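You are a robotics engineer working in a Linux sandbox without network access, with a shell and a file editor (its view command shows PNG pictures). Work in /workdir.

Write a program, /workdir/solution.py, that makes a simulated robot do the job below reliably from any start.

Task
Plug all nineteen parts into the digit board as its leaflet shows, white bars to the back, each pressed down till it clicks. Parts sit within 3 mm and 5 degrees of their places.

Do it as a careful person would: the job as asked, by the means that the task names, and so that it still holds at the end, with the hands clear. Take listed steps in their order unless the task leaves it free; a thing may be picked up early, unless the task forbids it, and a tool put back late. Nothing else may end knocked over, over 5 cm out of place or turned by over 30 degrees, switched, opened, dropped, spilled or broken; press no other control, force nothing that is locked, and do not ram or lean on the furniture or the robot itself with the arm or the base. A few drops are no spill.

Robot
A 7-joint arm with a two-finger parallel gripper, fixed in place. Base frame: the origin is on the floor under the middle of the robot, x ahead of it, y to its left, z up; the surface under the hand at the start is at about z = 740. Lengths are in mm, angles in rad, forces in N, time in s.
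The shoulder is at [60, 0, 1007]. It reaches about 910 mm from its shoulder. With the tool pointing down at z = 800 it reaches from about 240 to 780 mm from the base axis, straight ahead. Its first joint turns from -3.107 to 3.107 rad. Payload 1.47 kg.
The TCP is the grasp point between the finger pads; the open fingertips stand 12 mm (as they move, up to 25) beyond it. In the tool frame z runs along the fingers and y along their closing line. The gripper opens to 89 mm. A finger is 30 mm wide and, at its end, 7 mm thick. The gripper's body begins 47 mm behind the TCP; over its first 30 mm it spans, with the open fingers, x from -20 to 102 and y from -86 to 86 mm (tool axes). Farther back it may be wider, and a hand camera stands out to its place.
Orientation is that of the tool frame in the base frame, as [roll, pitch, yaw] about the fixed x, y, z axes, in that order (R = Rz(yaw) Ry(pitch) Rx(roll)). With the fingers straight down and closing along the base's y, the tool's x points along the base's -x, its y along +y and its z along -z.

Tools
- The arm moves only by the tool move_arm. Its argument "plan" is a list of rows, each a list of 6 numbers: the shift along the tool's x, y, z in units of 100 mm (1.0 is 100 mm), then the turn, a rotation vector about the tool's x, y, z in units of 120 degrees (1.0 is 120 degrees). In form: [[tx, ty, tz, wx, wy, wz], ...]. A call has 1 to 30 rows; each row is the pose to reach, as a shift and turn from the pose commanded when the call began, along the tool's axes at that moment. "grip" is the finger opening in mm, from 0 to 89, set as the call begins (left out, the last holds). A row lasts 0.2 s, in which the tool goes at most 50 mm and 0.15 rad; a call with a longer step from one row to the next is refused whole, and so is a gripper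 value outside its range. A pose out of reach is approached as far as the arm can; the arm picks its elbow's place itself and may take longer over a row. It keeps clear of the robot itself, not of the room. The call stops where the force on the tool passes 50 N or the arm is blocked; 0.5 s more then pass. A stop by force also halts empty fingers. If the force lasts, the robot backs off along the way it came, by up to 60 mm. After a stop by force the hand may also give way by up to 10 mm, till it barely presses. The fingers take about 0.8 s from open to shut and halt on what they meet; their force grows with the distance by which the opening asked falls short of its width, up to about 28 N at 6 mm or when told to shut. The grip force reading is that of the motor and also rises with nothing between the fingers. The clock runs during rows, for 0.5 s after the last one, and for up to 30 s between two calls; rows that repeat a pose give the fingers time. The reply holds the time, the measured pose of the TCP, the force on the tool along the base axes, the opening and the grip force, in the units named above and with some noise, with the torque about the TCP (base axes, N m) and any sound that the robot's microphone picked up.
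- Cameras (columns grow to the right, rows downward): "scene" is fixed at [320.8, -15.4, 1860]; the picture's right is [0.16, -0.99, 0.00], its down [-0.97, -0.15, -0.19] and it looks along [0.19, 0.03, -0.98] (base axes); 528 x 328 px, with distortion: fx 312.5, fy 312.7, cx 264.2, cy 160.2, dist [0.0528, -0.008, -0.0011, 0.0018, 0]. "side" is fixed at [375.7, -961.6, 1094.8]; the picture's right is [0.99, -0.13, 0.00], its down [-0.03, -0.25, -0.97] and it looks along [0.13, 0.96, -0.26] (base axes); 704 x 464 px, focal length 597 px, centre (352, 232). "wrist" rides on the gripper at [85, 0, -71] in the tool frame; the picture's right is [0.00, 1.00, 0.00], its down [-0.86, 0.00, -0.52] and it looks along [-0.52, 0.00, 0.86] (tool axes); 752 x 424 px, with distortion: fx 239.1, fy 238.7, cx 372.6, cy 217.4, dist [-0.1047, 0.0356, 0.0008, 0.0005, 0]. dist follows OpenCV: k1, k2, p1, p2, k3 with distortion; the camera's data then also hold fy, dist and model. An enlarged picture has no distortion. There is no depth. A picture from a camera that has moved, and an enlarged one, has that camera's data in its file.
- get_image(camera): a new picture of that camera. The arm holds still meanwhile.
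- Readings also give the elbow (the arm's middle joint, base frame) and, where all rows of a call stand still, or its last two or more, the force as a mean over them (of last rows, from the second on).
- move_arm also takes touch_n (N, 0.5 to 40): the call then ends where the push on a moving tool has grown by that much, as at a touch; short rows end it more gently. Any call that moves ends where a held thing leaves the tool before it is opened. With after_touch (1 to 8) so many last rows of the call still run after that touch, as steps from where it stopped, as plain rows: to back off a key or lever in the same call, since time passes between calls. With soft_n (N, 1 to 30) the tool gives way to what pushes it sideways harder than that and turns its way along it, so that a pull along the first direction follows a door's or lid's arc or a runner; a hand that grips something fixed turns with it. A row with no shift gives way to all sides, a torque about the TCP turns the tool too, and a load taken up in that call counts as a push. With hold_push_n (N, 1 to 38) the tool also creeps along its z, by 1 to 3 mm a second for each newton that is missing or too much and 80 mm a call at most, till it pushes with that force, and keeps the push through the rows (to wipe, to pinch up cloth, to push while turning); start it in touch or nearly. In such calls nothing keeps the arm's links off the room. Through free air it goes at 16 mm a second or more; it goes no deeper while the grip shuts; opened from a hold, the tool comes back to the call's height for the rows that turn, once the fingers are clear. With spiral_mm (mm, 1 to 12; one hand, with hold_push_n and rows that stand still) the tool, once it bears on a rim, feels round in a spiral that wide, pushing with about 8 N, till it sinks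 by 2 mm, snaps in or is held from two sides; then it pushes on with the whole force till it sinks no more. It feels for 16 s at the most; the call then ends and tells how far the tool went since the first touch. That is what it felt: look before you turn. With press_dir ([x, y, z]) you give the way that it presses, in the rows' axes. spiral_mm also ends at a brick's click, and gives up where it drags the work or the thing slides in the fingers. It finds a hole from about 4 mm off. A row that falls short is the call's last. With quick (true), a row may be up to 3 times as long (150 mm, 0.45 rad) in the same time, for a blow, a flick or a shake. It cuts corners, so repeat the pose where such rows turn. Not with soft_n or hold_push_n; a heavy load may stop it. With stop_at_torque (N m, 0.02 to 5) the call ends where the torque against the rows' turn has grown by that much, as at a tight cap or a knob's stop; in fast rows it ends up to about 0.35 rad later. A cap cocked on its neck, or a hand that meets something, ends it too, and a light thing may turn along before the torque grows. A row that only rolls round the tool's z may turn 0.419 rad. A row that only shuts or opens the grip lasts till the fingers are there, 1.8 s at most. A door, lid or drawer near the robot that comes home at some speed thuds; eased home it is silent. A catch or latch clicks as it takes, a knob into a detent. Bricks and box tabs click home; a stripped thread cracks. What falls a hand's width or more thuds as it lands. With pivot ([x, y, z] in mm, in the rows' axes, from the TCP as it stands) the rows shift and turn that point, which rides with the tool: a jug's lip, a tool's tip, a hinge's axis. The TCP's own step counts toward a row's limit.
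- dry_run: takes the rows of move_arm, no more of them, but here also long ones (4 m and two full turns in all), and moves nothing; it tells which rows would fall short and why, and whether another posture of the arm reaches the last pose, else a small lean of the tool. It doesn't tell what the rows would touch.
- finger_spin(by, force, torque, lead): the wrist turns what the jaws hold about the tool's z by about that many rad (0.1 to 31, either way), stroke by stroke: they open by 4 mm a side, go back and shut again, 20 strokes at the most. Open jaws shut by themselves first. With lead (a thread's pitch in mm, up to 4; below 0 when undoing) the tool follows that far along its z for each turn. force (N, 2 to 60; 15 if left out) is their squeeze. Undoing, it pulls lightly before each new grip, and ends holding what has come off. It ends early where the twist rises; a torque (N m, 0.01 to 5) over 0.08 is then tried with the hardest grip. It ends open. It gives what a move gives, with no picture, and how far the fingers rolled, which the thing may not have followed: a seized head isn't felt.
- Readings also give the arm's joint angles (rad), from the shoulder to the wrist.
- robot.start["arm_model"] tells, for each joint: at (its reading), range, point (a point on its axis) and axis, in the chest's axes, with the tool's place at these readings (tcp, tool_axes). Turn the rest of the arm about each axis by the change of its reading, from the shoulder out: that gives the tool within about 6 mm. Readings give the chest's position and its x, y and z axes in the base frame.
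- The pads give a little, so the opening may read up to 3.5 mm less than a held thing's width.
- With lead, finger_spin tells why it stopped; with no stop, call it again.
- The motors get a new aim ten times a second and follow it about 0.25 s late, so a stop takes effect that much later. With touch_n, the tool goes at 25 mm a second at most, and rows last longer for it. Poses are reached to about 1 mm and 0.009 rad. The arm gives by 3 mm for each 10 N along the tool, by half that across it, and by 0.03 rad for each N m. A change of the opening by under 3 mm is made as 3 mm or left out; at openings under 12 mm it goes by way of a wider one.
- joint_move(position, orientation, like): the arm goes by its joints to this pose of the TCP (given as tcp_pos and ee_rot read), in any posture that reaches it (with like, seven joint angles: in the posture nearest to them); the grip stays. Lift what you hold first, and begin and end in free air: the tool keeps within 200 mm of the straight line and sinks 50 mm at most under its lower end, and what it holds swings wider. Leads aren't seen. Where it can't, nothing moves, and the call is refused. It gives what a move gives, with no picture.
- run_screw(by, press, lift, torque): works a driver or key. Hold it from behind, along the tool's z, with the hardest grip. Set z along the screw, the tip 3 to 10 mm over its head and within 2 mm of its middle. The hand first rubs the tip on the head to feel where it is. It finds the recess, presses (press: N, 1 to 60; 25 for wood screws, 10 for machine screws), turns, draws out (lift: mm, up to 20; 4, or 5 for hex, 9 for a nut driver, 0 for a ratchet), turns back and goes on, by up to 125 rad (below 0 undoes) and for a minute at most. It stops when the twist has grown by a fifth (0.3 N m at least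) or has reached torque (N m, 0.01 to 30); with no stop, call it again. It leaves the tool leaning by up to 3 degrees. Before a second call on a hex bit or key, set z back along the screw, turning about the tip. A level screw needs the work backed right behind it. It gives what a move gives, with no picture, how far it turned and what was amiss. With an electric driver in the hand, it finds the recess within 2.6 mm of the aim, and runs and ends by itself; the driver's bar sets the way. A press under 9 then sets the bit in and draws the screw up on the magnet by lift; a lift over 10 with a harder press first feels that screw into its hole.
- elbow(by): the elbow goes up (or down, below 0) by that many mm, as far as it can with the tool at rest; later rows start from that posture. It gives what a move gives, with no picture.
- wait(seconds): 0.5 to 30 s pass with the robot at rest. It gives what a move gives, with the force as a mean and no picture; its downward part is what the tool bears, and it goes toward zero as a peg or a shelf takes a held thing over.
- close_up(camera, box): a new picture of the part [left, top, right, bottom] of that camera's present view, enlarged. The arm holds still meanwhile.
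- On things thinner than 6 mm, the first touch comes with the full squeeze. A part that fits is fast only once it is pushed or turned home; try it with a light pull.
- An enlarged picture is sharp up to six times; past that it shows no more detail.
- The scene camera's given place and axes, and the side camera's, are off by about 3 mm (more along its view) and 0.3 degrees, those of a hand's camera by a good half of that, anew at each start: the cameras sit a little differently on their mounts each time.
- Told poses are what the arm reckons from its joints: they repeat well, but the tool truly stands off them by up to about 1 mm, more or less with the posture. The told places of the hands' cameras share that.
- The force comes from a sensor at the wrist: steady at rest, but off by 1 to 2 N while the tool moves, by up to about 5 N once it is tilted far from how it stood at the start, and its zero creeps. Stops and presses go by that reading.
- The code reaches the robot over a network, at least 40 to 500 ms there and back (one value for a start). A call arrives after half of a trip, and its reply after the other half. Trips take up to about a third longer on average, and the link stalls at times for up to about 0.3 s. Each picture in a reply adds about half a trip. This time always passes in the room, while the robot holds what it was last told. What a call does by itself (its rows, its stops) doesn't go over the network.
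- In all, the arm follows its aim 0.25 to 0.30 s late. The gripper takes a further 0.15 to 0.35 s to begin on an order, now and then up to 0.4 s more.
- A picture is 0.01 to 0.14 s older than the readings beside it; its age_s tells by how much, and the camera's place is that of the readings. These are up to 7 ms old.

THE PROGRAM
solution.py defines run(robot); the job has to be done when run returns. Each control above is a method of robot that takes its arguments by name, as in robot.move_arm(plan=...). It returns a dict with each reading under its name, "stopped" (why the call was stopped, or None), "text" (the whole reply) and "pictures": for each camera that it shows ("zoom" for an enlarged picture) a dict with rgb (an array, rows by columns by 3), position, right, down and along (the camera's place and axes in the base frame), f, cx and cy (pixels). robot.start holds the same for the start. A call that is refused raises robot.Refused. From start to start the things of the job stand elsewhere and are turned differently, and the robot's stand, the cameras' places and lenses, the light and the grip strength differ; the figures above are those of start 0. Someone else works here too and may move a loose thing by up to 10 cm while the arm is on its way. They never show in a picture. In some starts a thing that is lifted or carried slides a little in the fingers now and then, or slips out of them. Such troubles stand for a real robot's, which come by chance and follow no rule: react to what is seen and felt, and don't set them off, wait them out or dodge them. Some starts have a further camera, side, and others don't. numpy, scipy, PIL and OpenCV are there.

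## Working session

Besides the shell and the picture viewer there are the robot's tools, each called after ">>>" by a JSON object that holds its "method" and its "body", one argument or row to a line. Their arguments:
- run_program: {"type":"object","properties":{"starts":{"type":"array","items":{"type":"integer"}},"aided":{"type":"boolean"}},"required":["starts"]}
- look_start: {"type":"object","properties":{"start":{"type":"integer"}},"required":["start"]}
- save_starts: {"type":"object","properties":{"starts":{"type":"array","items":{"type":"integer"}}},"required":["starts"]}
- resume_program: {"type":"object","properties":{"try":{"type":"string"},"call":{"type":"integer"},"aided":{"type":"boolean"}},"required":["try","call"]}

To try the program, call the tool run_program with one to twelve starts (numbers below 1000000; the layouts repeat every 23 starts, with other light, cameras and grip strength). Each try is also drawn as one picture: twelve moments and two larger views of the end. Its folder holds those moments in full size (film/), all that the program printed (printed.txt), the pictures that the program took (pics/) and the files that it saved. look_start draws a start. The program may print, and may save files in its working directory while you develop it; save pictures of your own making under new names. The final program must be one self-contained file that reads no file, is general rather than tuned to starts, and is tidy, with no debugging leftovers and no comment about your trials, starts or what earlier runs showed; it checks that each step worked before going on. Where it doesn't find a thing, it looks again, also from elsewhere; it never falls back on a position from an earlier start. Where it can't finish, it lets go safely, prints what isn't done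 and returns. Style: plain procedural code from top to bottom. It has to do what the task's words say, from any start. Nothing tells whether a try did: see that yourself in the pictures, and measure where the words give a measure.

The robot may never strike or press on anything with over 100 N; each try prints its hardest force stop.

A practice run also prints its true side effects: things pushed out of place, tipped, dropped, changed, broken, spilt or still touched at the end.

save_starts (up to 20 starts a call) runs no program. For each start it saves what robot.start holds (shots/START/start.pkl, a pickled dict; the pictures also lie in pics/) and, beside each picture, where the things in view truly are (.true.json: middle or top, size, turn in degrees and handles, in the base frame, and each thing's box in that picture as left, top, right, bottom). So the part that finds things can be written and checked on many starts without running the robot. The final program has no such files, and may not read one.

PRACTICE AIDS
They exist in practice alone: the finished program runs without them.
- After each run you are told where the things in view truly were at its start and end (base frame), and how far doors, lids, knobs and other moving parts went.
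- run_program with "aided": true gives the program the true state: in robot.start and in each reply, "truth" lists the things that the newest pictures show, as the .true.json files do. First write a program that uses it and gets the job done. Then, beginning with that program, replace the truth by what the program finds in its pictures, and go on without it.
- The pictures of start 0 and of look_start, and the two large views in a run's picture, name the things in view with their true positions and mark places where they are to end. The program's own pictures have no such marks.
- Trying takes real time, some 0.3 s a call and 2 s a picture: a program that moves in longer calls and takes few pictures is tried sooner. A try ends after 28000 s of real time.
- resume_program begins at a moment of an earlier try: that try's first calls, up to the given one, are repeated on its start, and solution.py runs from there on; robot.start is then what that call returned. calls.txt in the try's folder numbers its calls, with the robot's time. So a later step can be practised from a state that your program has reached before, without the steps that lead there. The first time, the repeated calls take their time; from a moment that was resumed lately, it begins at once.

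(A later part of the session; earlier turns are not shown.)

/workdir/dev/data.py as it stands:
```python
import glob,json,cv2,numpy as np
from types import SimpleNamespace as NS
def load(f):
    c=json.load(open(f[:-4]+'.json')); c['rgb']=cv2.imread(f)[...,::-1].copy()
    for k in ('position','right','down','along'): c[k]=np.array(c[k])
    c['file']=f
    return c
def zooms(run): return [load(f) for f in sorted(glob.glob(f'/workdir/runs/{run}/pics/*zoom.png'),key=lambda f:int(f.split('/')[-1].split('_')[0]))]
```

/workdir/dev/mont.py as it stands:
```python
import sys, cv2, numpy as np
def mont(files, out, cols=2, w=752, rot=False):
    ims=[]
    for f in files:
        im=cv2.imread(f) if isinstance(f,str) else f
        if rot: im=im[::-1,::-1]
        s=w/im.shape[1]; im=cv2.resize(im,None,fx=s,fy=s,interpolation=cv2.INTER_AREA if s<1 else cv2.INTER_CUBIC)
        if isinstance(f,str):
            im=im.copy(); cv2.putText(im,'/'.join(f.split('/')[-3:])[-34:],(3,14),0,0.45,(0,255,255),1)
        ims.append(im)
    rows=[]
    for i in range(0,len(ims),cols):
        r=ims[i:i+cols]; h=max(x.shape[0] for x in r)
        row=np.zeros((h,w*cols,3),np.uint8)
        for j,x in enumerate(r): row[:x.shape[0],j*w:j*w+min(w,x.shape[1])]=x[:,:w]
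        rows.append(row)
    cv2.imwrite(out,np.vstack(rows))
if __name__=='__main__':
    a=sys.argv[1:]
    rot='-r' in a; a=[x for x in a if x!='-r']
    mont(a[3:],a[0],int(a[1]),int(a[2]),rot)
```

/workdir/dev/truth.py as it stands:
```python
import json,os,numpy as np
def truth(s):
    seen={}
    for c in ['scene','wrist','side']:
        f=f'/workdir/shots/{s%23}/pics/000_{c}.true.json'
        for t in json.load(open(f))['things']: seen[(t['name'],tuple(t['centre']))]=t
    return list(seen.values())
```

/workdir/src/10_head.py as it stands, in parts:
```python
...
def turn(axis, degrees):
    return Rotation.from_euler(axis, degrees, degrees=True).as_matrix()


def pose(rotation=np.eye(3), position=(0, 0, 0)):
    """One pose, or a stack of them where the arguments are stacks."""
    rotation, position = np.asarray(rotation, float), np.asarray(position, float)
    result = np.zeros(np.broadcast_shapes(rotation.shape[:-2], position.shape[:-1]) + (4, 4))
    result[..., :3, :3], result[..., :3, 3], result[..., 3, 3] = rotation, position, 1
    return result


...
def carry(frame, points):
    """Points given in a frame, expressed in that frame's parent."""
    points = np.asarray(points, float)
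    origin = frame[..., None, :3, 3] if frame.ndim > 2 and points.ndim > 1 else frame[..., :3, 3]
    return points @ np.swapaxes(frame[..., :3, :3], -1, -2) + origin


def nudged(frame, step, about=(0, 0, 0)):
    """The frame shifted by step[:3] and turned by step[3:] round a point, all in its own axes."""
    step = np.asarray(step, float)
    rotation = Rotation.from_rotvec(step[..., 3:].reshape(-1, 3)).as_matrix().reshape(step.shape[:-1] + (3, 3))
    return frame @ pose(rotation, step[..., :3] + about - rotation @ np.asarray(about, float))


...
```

```bash
cd /workdir && cat > dev/h5.py <<'EOF'
from lib import *
import pickle
run=sys.argv[1]
R=[]
for f in sorted(glob.glob(f'/workdir/runs/{run}/d*.pkl')):
    d=pickle.load(open(f,'rb'))
    if 'views' not in d or not d['views']: continue
    t=d['views'][-1]['told']; e=t[:3,3]-carry(d['pose'],[85,0,-71])
    R.append((*d['pose'][:3,3],*e,f[-10:-4]))
for r in R[::3]: print(np.array(r[:3]).round(),np.array(r[3:6]),r[6])
for s in (0,1,2,3,7):
    st=pickle.load(open(f'/workdir/shots/{s}/start.pkl','rb')); P=pose(Rotation.from_euler('xyz',st['ee_rot']).as_matrix(),st['tcp_pos'])
    print(s,st['tcp_pos'],carry(np.linalg.inv(P),st['pictures']['wrist']['position']))
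EOF
python3 dev/h5.py 016_start0; cat runs/016_start0/pics/210_zoom.json; grep -n "close_up" -A3 dev/x*.py | head -20; grep -n "tcp_pos" runs/011_start0/printed.txt | head
```

```text
[ 669. -310.  966.] [-0.95 -1.36  0.89] survey
[666. 301. 842.] [-0.84 -1.22 -0.27] _close
[ 694. -319.  988.] [-0.96 -2.75  0.86] survey
[392. -66. 866.] [-0.96 -2.13 -0.26] _close
[428. -74. 866.] [-0.75 -1.33  0.34] _close
[ 689. -339.  989.] [ 0.08 -1.34  0.39] survey
[624. -38. 811.] [-1.28 -2.27 -0.12] 3_held
[611. -36. 812.] [-0.45 -1.96 -0.31] 6_held
[406. 158. 870.] [-0.42 -2.54 -0.16] _close
[ 684. -348.  989.] [ 0.03 -1.42  0.03] survey
[408. -62. 867.] [-1.26 -1.54  0.04] _close
[631. -37. 901.] [-0.75 -2.31 -0.16] _close
[631. -37. 902.] [-0.58 -1.91 -0.06] _close
[640. -42. 903.] [-0.89 -1.73 -0.56] _close
[ 706. -345.  990.] [-0.06 -1.   -0.57] survey
[ 684. -273.  966.] [-0.08 -2.43  0.05] survey
[388. -49. 866.] [-0.79 -2.15 -0.56] _close
[376. -53. 869.] [-0.42 -2.1   0.04] _close
[ 724. -334.  989.] [-0.72 -1.08  0.66] survey
[566. -38. 809.] [-0.6  -1.63  0.46] 2_held
[ 688. -286.  967.] [-0.63 -1.28 -1.05] survey
[ 671. -297.  966.] [-0.44 -2.01 -0.21] survey
[536. -38. 809.] [-0.13 -1.88  0.18] 3_held
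[612. -72. 898.] [-0.68 -2.22 -0.56] _close
[ 374. -140.  867.] [-0.89 -0.95 -0.16] _close
[612. -71. 898.] [-0.64 -1.61 -0.46] _close
[ 453. -169.  866.] [-0.27 -0.86  1.24] _close
[372. -74. 868.] [-0.14 -1.61 -0.46] _close
[ 710. -361.  990.] [-0.83 -1.74  0.09] survey
[510. -38. 809.] [-0.33 -1.86  0.18] 8_held
[605. -73. 897.] [-0.49 -1.3  -0.16] _close
[ 532. -220.  887.] [-0.86 -1.56 -0.46] _close
[ 406. -222.  887.] [-0.88 -1.54 -0.26] _close
[ 353. -264.  881.] [-0.47 -1.27 -0.06] _close
[ 348. -287.  879.] [-0.92 -1.51 -0.06] _close
[ 337. -287.  879.] [-0.76 -1.62  0.14] _close
[349. 194. 868.] [-0.8  -1.98 -0.36] _close
[636.  92. 819.] [-0.68 -2.3  -0.15] 8_held
[628.  94. 814.] [-0.37 -1.67 -0.48] 1_held
[ 688. -346.  989.] [-0.2  -1.71 -0.34] survey
[ 691. -317.  988.] [-0.91 -1.86  0.43] survey
[631.  93. 831.] [-0.3  -1.24  0.46] stands
0 [369.4, -249.3, 1083.5] [ 85.7   -1.71 -70.8 ]
1 [408.0, 123.9, 1026.5] [ 84.04   1.61 -70.83]
2 [337.2, -347.6, 1062.4] [ 85.6   -1.29 -71.  ]
3 [445.0, -128.8, 995.9] [ 83.96   1.74 -70.67]
7 [339.8, -311.9, 1070.0] [ 86.7   -1.42 -70.7 ]
{"position": [637.9, -39.8, 919.3], "right": [-0.0048, -1.0, -0.0015], "down": [-0.9141, 0.005, -0.4054], "along": [0.4054, -0.0006, -0.9141], "f": 744.7, "cx": 368.1, "cy": 94.2, "age_s": 0.02}dev/x1.py:7:    arm.robot.close_up(camera='side',box=[int(u-half),int(v-hh),int(u+half),int(v+hh)])
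dev/x1.py-8-def eye(pc,R): return pose(R,np.array(pc)-R@arm.camera[:3,3])
dev/x1.py-9-def flat(kind,c,yaw):
dev/x1.py-10-    if is_large(kind): return pose(turn('z',yaw),[c[0],c[1],740+PIN_LENGTH])
--
dev/x2.py:7:    arm.robot.close_up(camera='side',box=[int(u-half),int(v-hh),int(u+half),int(v+hh)])
dev/x2.py-8-def eye(pc,R): return pose(R,np.array(pc)-R@arm.camera[:3,3])
dev/x2.py-9-def flat(kind,c,yaw):
dev/x2.py-10-    if is_large(kind): return pose(turn('z',yaw),[c[0],c[1],740+PIN_LENGTH])
10:tcp_pos: [589.7, -69.8, 789.0]
24:tcp_pos: [589.7, -249.4, 784.7]
38:tcp_pos: [400.1, -260.2, 765.0]
```

```bash
cd /workdir && cat > dev/h6.py <<'EOF'
from lib import *
import pickle
run=sys.argv[1]
T,C=[],[]
for f in sorted(glob.glob(f'/workdir/runs/{run}/d*.pkl')):
    d=pickle.load(open(f,'rb'))
    if 'views' not in d or not d['views']: continue
    T.append(d['pose']); C.append(d['views'][-1]['told'])
T,C=np.array(T),np.array(C); M0=pose(turn('z',90)@turn('x',-31.1),[85,0,-71])
def res(v):
    P=T@nudged(M0,v[:6]); R=Rotation.from_rotvec(v[9:]).as_matrix()@P[:,:3,:3]
    return np.hstack([P[:,:3,3]+v[6:9]-C[:,:3,3],200*Rotation.from_matrix(R@np.swapaxes(C[:,:3,:3],1,2)).as_rotvec()]).ravel()
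r=least_squares(res,np.zeros(12)); print(r.x[:3],np.degrees(r.x[3:6]),r.x[6:9],np.degrees(r.x[9:])); print(r.fun.reshape(-1,6).std(0))
EOF
python3 dev/h6.py 016_start0; sed -n 1,24p runs/011_start0/printed.txt | cut -c1-200
```

```text
[-0.08 -0.23  0.32] [-0.02  0.03 -0.02] [-0.65 -1.77  0.26] [-0.    0.08 -0.05]
[0.33 0.4  0.38 0.3  0.21 0.38]
40.99411381996819 [[  1.     0.     0.   588.78]
 [ -0.     1.     0.     8.32]
 [  0.     0.     1.   763.72]
 [  0.     0.     0.     1.  ]] [[ 1.    0.    0.    0.66]
 [-0.    1.   -0.   -0.18]
 [-0.    0.    1.   -3.31]
 [ 0.    0.    0.    1.  ]]
touch 32.5 [589.7, -69.8, 789.0] [-179.9   -0.2   -0.3] [0.0, 0.2, 1.2] [-0.04, 0.06, 0.0] 17.6 0.0 stopped in row 13: the force on the tool changed by as much as was asked; the commanded pose now lie
764.0 t: 32.5
tcp_pos: [589.7, -69.8, 789.0]
ee_rot: [-3.14, -0.003, -0.005]
ft_force: [0.0, 0.2, 1.2]
ft_torque: [-0.04, 0.06, 0.0]
width: 17.6
grip_force: 0.0
joint angles: [-0.11, 0.459, -0.021, 1.979, 0.017, 0.7, -0.138]
elbow: [235.9, -20.9, 1246.1]
joints allow a turn about the tool's z of: [3.84, -3.491]
chest position: [0.1, -0.0, 1007.0]
chest axes: [[1.0, 0.0, 0.0], [0.0, 1.0, 0.0], [0.0, 0.0, 1.0]]
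stopped in row 13: the force on the tool changed by as much as was asked; the commanded pose now lies on the row's line, as far along as the tool got
touch 41.1 [589.7, -249.4, 784.7] [180.   0.   0.] [0.2, 0.3, 0.5] [-0.05, 0.04, 0.01] 17.6 0.1 stopped in row 13: the force on the tool changed by as much as was asked; the commanded pose now lies on
759.7 t: 41.1
tcp_pos: [589.7, -249.4, 784.7]
```

```bash
cd /workdir; ls; ls src dev runs; wc -l src/*.py dev/*.py; cat dev/build.sh
```

```text
dev
pics
runs
shots
solution.py
src
start0
dev:
a1.py
a2.py
a3.py
a4.py
a5.py
a6.py
a7.py
a8.py
b1.py
b2.py
b3.py
base.py
build.sh
c1.py
c2.py
c3.py
c4.py
c5.py
data.py
debug.py
e1.py
e2.py
e3.py
ed.py
h1.py
h2.py
h3.py
h4.py
h5.py
h6.py
lib.py
mont.py
p1.py
p2.py
truth.py
x1.py
x2.py

runs:
002_start1
004_start0
005_start0
006_start0
007_start0
008_start0
008_start11
008_start14
008_start22
008_start4
008_start7
009_start0
009_start13
009_start15
009_start19
009_start7
009_start8
010_start0
011_start0
012_start0
013_start0
014_start0
015_start0
016_start0

src:
10_head.py
20_pictures.py
30_fit.py
40_arm.py
50_board.py
55_survey.py
60_plan.py
70_work.py
   231 src/10_head.py
   131 src/20_pictures.py
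   272 src/30_fit.py
   243 src/40_arm.py
    85 src/50_board.py
   127 src/55_survey.py
   181 src/60_plan.py
   244 src/70_work.py
    22 dev/a1.py
     5 dev/a2.py
    59 dev/a3.py
    16 dev/a4.py
    13 dev/a5.py
    19 dev/a6.py
    11 dev/a7.py
    27 dev/a8.py
    18 dev/b1.py
    40 dev/b2.py
     9 dev/b3.py
    53 dev/base.py
    12 dev/c1.py
    10 dev/c2.py
    14 dev/c3.py
    17 dev/c4.py
    17 dev/c5.py
     8 dev/data.py
    52 dev/debug.py
    18 dev/e1.py
    13 dev/e2.py
    34 dev/e3.py
     4 dev/ed.py
     8 dev/h1.py
    13 dev/h2.py
     9 dev/h3.py
     6 dev/h4.py
    13 dev/h5.py
    13 dev/h6.py
    53 dev/lib.py
    21 dev/mont.py
     9 dev/p1.py
    10 dev/p2.py
     7 dev/truth.py
    64 dev/x1.py
    75 dev/x2.py
  2306 total
#!/bin/sh
cd /workdir
if [ "$1" = clean ]; then cat src/*.py > solution.py; else cat src/*.py dev/debug.py $1 > solution.py; fi
python3 -m py_compile solution.py && rm -rf __pycache__
```

```bash
cd /workdir; cat src/10_head.py src/20_pictures.py
```

```text
"""Plug the nineteen parts into the digit board in the leaflet's order.

Lengths are in mm. A pose is a 4 x 4 matrix, and a box is a pose with a low and a high corner.
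A part's frame has its origin in the middle of the body's underside, z away from the pins and y along
the pair of pins; plugged in, it has the axes of the board, whose x points to the back and whose y
points to the left.
"""
from functools import lru_cache
from itertools import islice, product
from types import SimpleNamespace

import cv2
import numpy as np
from scipy import ndimage
from scipy.linalg import block_diag
from scipy.optimize import least_squares
from scipy.spatial import cKDTree
from scipy.spatial.transform import Rotation

# The kit: body size, pins, and the box of what sits on top (middle x, length, width, height).
PAIR = [(0, -9.5), (0, 9.5)]
KINDS = {
    "display": ((62, 44, 19), [(22, -14), (22, 14), (-22, 0)], (-4, 46, 32, 8)),
    "decoder": ((58, 42, 20), [(20, -12), (20, 12), (-8, -12), (-20, 12)], (-2, 22, 11, 7)),
    "beige": ((14, 32, 20), PAIR, (0, 5, 16, 4)),
    "green": ((18, 32, 20), PAIR, (0, 11, 11, 6)),
    "blue": ((14, 32, 20), PAIR, (0, 5, 16, 4)),
    "black": ((12, 30, 22), PAIR, (0, 2, 19, 0.3)),
    "red": ((12, 30, 22), PAIR, (0, 2, 19, 0.3)),
    "rack": ((262, 118, 20), [], (0, 0, 0, 0)),
}
PIN_LENGTH, PIN_RADIUS, BEVEL = 14.0, 2.0, 0.8

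# The leaflet's steps: which part goes where on the board. Columns are filled from the back.
PLACES = (
    [("display", 0, -118), ("decoder", 0, 22)]
    + [("beige", x, -46) for x in range(84, -85, -28)]
    + [("green", x, 84) for x in range(63, -64, -42)]
    + [("blue", x, 138) for x in range(63, -64, -42)]
    + [("red", 72, 22), ("black", -72, 22)]
)
SOCKETS = np.array([(x + a, y + b, 0) for kind, x, y in PLACES for a, b in KINDS[kind][1]], float)
BOARD_LENGTH, BOARD_WIDTH, BOARD_HEIGHT = 224.0, 330.0, 24.0
TABLE_GUESS = 740.0

# Heights over the table for the hand's lowest point: where swings begin and end, and on the way.
SWING_HEIGHT, PASSING_HEIGHT = 72.0, 58.0

# Grades of a part's fit to the pictures.
SURE, LIKELY, POSSIBLE = 2.05, 1.6, 1.0

UP, DOWN = np.array([0.0, 0.0, 1.0]), np.diag([1.0, -1.0, -1.0])

# What the program knows of the arm and the bench.
arm = SimpleNamespace()
bench = SimpleNamespace()
dice = np.random.default_rng(1)


class Setback(Exception):
    """A step didn't work; the caller makes the hand safe and tries again."""


# ---------------------------------------------------------------- geometry

def turn(axis, degrees):
    return Rotation.from_euler(axis, degrees, degrees=True).as_matrix()


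def pose(rotation=np.eye(3), position=(0, 0, 0)):
    """One pose, or a stack of them where the arguments are stacks."""
    rotation, position = np.asarray(rotation, float), np.asarray(position, float)
    result = np.zeros(np.broadcast_shapes(rotation.shape[:-2], position.shape[:-1]) + (4, 4))
    result[..., :3, :3], result[..., :3, 3], result[..., 3, 3] = rotation, position, 1
    return result


def squared_up(axes):
    """The rotation whose columns are closest to three axes given with rounding errors."""
    return Rotation.from_matrix(np.transpose(axes)).as_matrix()


def shifted(frame, by):
    return pose(position=by) @ frame


def carry(frame, points):
    """Points given in a frame, expressed in that frame's parent."""
    points = np.asarray(points, float)
    origin = frame[..., None, :3, 3] if frame.ndim > 2 and points.ndim > 1 else frame[..., :3, 3]
    return points @ np.swapaxes(frame[..., :3, :3], -1, -2) + origin


def nudged(frame, step, about=(0, 0, 0)):
    """The frame shifted by step[:3] and turned by step[3:] round a point, all in its own axes."""
    step = np.asarray(step, float)
    rotation = Rotation.from_rotvec(step[..., 3:].reshape(-1, 3)).as_matrix().reshape(step.shape[:-1] + (3, 3))
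    return frame @ pose(rotation, step[..., :3] + about - rotation @ np.asarray(about, float))


def angle_between(a, b):
    trace = np.einsum("...ij,...ij->...", a[..., :3, :3], b[..., :3, :3])
    return np.degrees(np.arccos(np.clip((trace - 1) / 2, -1, 1)))


def length(vectors):
    return np.sqrt(np.einsum("...i,...i->...", vectors, vectors))


def unit(vectors):
    return vectors / (length(vectors)[..., None] + 1e-9)


def box(frame, low, high):
    return frame, np.minimum(low, high).astype(float), np.maximum(low, high).astype(float)


def box_faces(low, high, spacing, inset=False):
    """Points on the six faces of a box, with their normals and the area that each stands for."""
    low, high = np.array(low, float), np.array(high, float)
    counts = np.maximum(np.ceil((high - low) / spacing), 1).astype(int)
    cells = (high - low) / counts
    ticks = [a + (np.arange(n) + 0.5) * c if inset else np.linspace(a, b, n + 1)
             for a, b, n, c in zip(low, high, counts, cells)]
    rows = []
    for axis, side in product(range(3), (-1, 1)):
        lines = [[high[k] if side > 0 else low[k]] if k == axis else ticks[k] for k in range(3)]
        rows += [(*point, *(side * np.eye(3)[axis]), cells.prod() / cells[axis]) for point in product(*lines)]
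    rows = np.array(rows)
    return rows[:, :3], rows[:, 3:6], rows[:, 6]


def skin(boxes, spacing):
    """Points all over some boxes."""
    return np.unique(np.vstack([carry(frame, box_faces(low, high, spacing)[0]) for frame, low, high in boxes]), axis=0)


def distance_to(points, boxes, limit=30.0):
    """How far each point is from the nearest box, negative inside one, and no more than limit."""
    flat = points.reshape(-1, 3)
    result, (x, y, z) = np.full(len(flat), float(limit)), np.ascontiguousarray(flat.T)
    for frame, low, high in boxes:
        middle, half = carry(frame, (low + high) / 2), (high - low) / 2
        span = abs(frame[:3, :3]) @ half + limit
        near = np.flatnonzero((z < middle[2] + span[2]) & (abs(x - middle[0]) < span[0]) & (abs(y - middle[1]) < span[1]))
        if len(near):
            beyond = abs((flat[near] - middle) @ frame[:3, :3]) - half
            inside = np.minimum(np.maximum(np.maximum(beyond[:, 0], beyond[:, 1]), beyond[:, 2]), 0)
            result[near] = np.minimum(result[near], length(np.maximum(beyond, 0)) + inside)
    return result.reshape(points.shape[:-1])


def boxes_near(points, boxes, reach):
    return [solid for solid in boxes if distance_to(points, [solid], reach).min() < reach]


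def first_hit(eye, rays, boxes):
    """After how many times its own length each ray from the eye meets a box."""
    result = np.full(rays.shape[:-1], 1e4).ravel()
    for frame, low, high in boxes:
        start = frame[:3, :3].T @ (eye - frame[:3, 3])
        rate = 1 / (frame[:3, :3].T @ rays.reshape(-1, 3).T + 1e-9)
        a, b = (low - start)[:, None] * rate, (high - start)[:, None] * rate
        enter, leave = np.minimum(a, b).max(0), np.maximum(a, b).min(0)
        result = np.where((enter < leave) & (leave > 0), np.minimum(result, enter), result)
    return result.reshape(rays.shape[:-1])


def hidden(points, eye, boxes):
    return first_hit(eye, points - eye, boxes) < 1


# ---------------------------------------------------------------- the shapes of things

def is_large(kind):
    return len(KINDS[kind][1]) > 2


def body_middle(kind):
    return np.array([0, 0, KINDS[kind][0][2] / 2])


def part_boxes(kind, frame=np.eye(4)):
    """The body, what sits on top, and the pins."""
    (x, y, z), pins, (middle, top_x, top_y, top_z) = KINDS[kind]
    return [box(frame, (-x / 2, -y / 2, 0), (x / 2, y / 2, z)),
            box(frame, (middle - top_x / 2, -top_y / 2, z), (middle + top_x / 2, top_y / 2, z + top_z))] + [
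        box(frame, (a - PIN_RADIUS, b - PIN_RADIUS, -PIN_LENGTH), (a + PIN_RADIUS, b + PIN_RADIUS, 0)) for a, b in pins]


@lru_cache(None)
def part_skin(kind):
    return skin(part_boxes(kind), 7.0)


def finger_tip(width):
    """How far the fingertips stand beyond the TCP; they move on an arc."""
    return np.sqrt(55 ** 2 - (width / 2 - 9) ** 2) - 30


def finger_boxes(width, frame=np.eye(4)):
    half, tip = width / 2, finger_tip(width)
    return [box(frame, (-across, side * (half + inner), tip - back), (across, side * (half + outer), tip - front))
            for side in (-1, 1) for across, inner, outer, front, back in ((15, 0, 7, 0, 42), (9, 7, 13.5, 10.5, 42))]


def hand_boxes(width):
    """The hand behind the fingers: the linkage, the body, the plug box, the camera and its stalk."""
    half, tip, same = width / 2, finger_tip(width), np.eye(4)
    return [box(same, (-16, -half - 24, tip - 60), (16, half + 24, tip - 40)),
            box(same, (-16, -half - 44, -82), (16, half + 44, tip - 58)),
            box(same, (-27, -50, -100), (27, 50, -44)),
            box(same, (-40, -44, -280), (40, 44, -100)),
            box(same, (-56, -17, -120), (-30, 17, -81)),
            box(pose(turn("y", -31), (92, 0, -83)), (-15, -16, -14), (15, 16, 14)),
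            box(pose(turn("y", 45), (65, 0, -122)), (-9, -9, -42), (9, 9, 42))]


def fixed_boxes():
    """The table, the board with its feet, the racks, the leaflets and the parts that are plugged in."""
    x, y, board = BOARD_LENGTH / 2, BOARD_WIDTH / 2, bench.board
    return ([box(board, (-900, -900, -200), (900, 900, -BOARD_HEIGHT)), box(board, (-x, -y, -200), (x, y, 0))]
            + [box(board, (a * x, b * 125, -40), (a * (x + 20), b * 149, 4 - BOARD_HEIGHT)) for a, b in product((-1, 1), repeat=2)]
            + [part_boxes("rack", rack)[0] for rack in bench.racks] + bench.leaflets
            + [solid for kind, frame in bench.plugged for solid in part_boxes(kind, frame)[:2]])


def loose_boxes(but=None):
    """The clutter and the loose parts, except for shadows that might be the black link."""
    parts = [part for part in bench.parts if part is not but and (part.kind != "black" or part.quality > LIKELY)]
    return bench.clutter + [solid for part in parts for solid in part_boxes(part.kind, part.frame)]


# ---------------------------------------------------------------- pictures

def make_view(picture, hand=()):
    """A picture with its camera's place, corrected by the calibration, and the fingers that stand in it."""
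    told = pose(squared_up([picture[key] for key in ("right", "down", "along")]), picture["position"])
    return SimpleNamespace(rgb=np.asarray(picture["rgb"], np.float32), told=told, frame=told @ arm.camera_error,
                           focal=picture["f"], centre=np.array([picture["cx"], picture["cy"]]),
                           maps={}, hand=list(hand), screens=[])


def project(view, points):
    local = (points - view.frame[:3, 3]) @ view.frame[:3, :3]
    return local[..., :2] * (view.focal / np.maximum(local[..., 2:], 1)) + view.centre


def rays_through(view, pixels):
    flat = (np.asarray(pixels, float) - view.centre) / view.focal
    return np.concatenate([flat, np.ones_like(flat[..., :1])], -1) @ view.frame[:3, :3].T


def on_level(view, pixels, height):
    """Where the rays through these pixels meet a level plane."""
    rays = rays_through(view, pixels)
    return view.frame[:3, 3] + rays * ((height - view.frame[2, 3]) / rays[..., 2:])


def pixel_grid(view, stride):
    return np.stack(np.meshgrid(*(np.arange(0, size, stride) for size in view.rgb.shape[1::-1])), -1)


def in_picture(view, pixels, margin=1):
    (rows, columns), u, v = view.rgb.shape[:2], pixels[..., 0], pixels[..., 1]
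    return (u >= margin) & (v >= margin) & (u < columns - margin) & (v < rows - margin)


def sample(image, pixels):
    """The image's values at any array of places, interpolated."""
    count = pixels.size // 2
    grid = np.zeros((count // 256 + 1, 256, 2), np.float32)
    grid.reshape(-1, 2)[:count] = np.clip(pixels.reshape(-1, 2), -9, 9999)
    values = cv2.remap(image, grid, None, cv2.INTER_LINEAR, borderMode=cv2.BORDER_REPLICATE)
    return values.reshape((-1,) + image.shape[2:])[:count].reshape(pixels.shape[:-1] + image.shape[2:])


def showing(views, point, margin=14.0):
    """The views that have a point and so many mm round it in the picture, the nearest first."""
    ranges = [length(view.frame[:3, 3] - point) for view in views]
    return [views[k] for k in np.argsort(ranges) if in_picture(views[k], project(views[k], point), margin * views[k].focal / ranges[k])]


def facing(views, point, solids, claimed=(), size=55.0, most=4, margin=14.0):
    """The nearest views that show a point, each with the solids that may hide its surroundings and their depth.

    What the claimed boxes explain in a picture counts as hidden too.
    """
    chosen = showing(views, point, margin)[:most]
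    for view in chosen:
        eye, grid = view.frame[:3, 3], pixel_grid(view, 2)
        line = np.linspace(point, eye, 16)[:-2]
        view.screens = boxes_near(line, [*solids, *claimed, *view.hand], size)
        near = length(grid - project(view, point)) < size * view.focal / length(eye - point)
        view.depth = np.full(near.shape, 1e4, np.float32)
        rays = rays_through(view, grid[near])
        free = first_hit(eye, rays, boxes_near(point, claimed, 2 * size)) == 1e4
        view.depth[near] = first_hit(eye, rays, view.screens) * free
    return chosen


def log_colour(view):
    """The logarithm of each channel, relative to the board's white."""
    if "log" not in view.maps:
        view.maps["log"] = np.log(cv2.GaussianBlur(view.rgb, (0, 0), 0.9) / bench.white + 0.03).astype(np.float32)
    return view.maps["log"]


def table_light(view):
    """How bright the table is in this picture, or would be; paper is about twice as bright."""
    grid = pixel_grid(view, 12)
    paper = first_hit(view.frame[:3, 3], rays_through(view, grid), fixed_boxes()[1:2] + bench.leaflets) < 1e4
    return np.percentile(sample(log_colour(view), grid)[..., 1] - 0.55 * paper, 60)


def darkness(view, light):
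    """How much darker each pixel is than its surroundings, beyond the shade at the foot of the board and the racks."""
    eye, rays = view.frame[:3, 3], rays_through(view, pixel_grid(view, 2))
    walls = fixed_boxes()[1:2] + [part_boxes("rack", rack)[0] for rack in bench.racks]
    met = eye + rays * first_hit(eye, rays, fixed_boxes()[:1] + walls)[..., None]
    shade = sum(0.7 * np.exp(-np.maximum(distance_to(met, [wall], 40), 0) / 10) for wall in walls) * (met[..., 2] < bench.table + 19)
    lit = np.minimum(light + cv2.resize(shade.astype(np.float32), light.shape[::-1]), 0.1)
    span = int(55 * view.focal / max(eye[2] - bench.table, 150))
    return np.maximum(ndimage.grey_closing(cv2.blur(lit, (5, 5)), span), -0.45) - lit


def colour_map(view, name):
    """From 0 to 1, how much each pixel looks like the named material."""
    if name not in view.maps:
        r, g, b = cv2.split(log_colour(view))
        red, warm, light = r - g, g - b, np.maximum(np.maximum(r, g), b) - table_light(view)
        rust, tint = red - warm / 2, np.hypot(red, warm)
        margins = {
            "display": lambda: [(rust - 0.27) / 0.1, (warm - 0.25 * red) / 0.1],
            "decoder": lambda: [(warm - 0.55) / 0.15, (-0.1 - rust) / 0.06],
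            "beige": lambda: [(warm - 0.15) / 0.06, (0.028 - rust) / 0.04, (rust + 0.12) / 0.06, (light + 1.3) / 0.3],
            "green": lambda: [(-0.22 - red) / 0.15, (warm - 0.08) / 0.1],
            "blue": lambda: [(-0.22 - warm) / 0.12, (0.6 * red - warm) / 0.1],
            "red": lambda: [(red - 0.45) / 0.2, (0.25 * red - warm) / 0.1],
            "black": lambda: [(darkness(view, light) - 0.36) / 0.25, (0.3 - tint) / 0.1],
            "rack": lambda: [(warm - 0.2) / 0.06, (rust - 0.025) / 0.04, (0.27 - rust) / 0.1],
            "bar": lambda: [(0.25 - tint) / 0.1, (light + 0.7) / 0.2],
            "paper": lambda: [(light - 0.2) / 0.2, (0.2 - tint) / 0.1],
            "thing": lambda: [np.maximum(tint - 0.25, np.minimum(light - 0.25, g - ndimage.grey_opening(g, 55) - 0.3)) / 0.1],
        }[name]()
        view.maps[name] = np.clip(0.5 + np.min(margins, 0), 0, 1).astype(np.float32)
    return view.maps[name]


def vote(views, points, names, solids, claimed=()):
    """For each material, the mean over the views in which a point is in sight, and how many those are."""
    sums, counts = np.zeros((len(names),) + points.shape[:-1]), np.zeros(points.shape[:-1])
    for view in views:
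        eye, pixels, rays = view.frame[:3, 3], project(view, points), rays_through(view, pixel_grid(view, 3))
        depth = first_hit(eye, rays, solids + view.hand) * (first_hit(eye, rays, claimed) == 1e4)
        seen = in_picture(view, pixels, 2)
        columns, rows = np.round(pixels[seen] / 3).astype(int).T
        seen[seen] = (points[seen] - eye) @ view.frame[:3, 2] < depth[rows, columns]
        counts += seen
        for total, name in zip(sums, names):
            total[seen] += sample(colour_map(view, name), pixels[seen])
    return sums / np.maximum(counts, 1), counts
```

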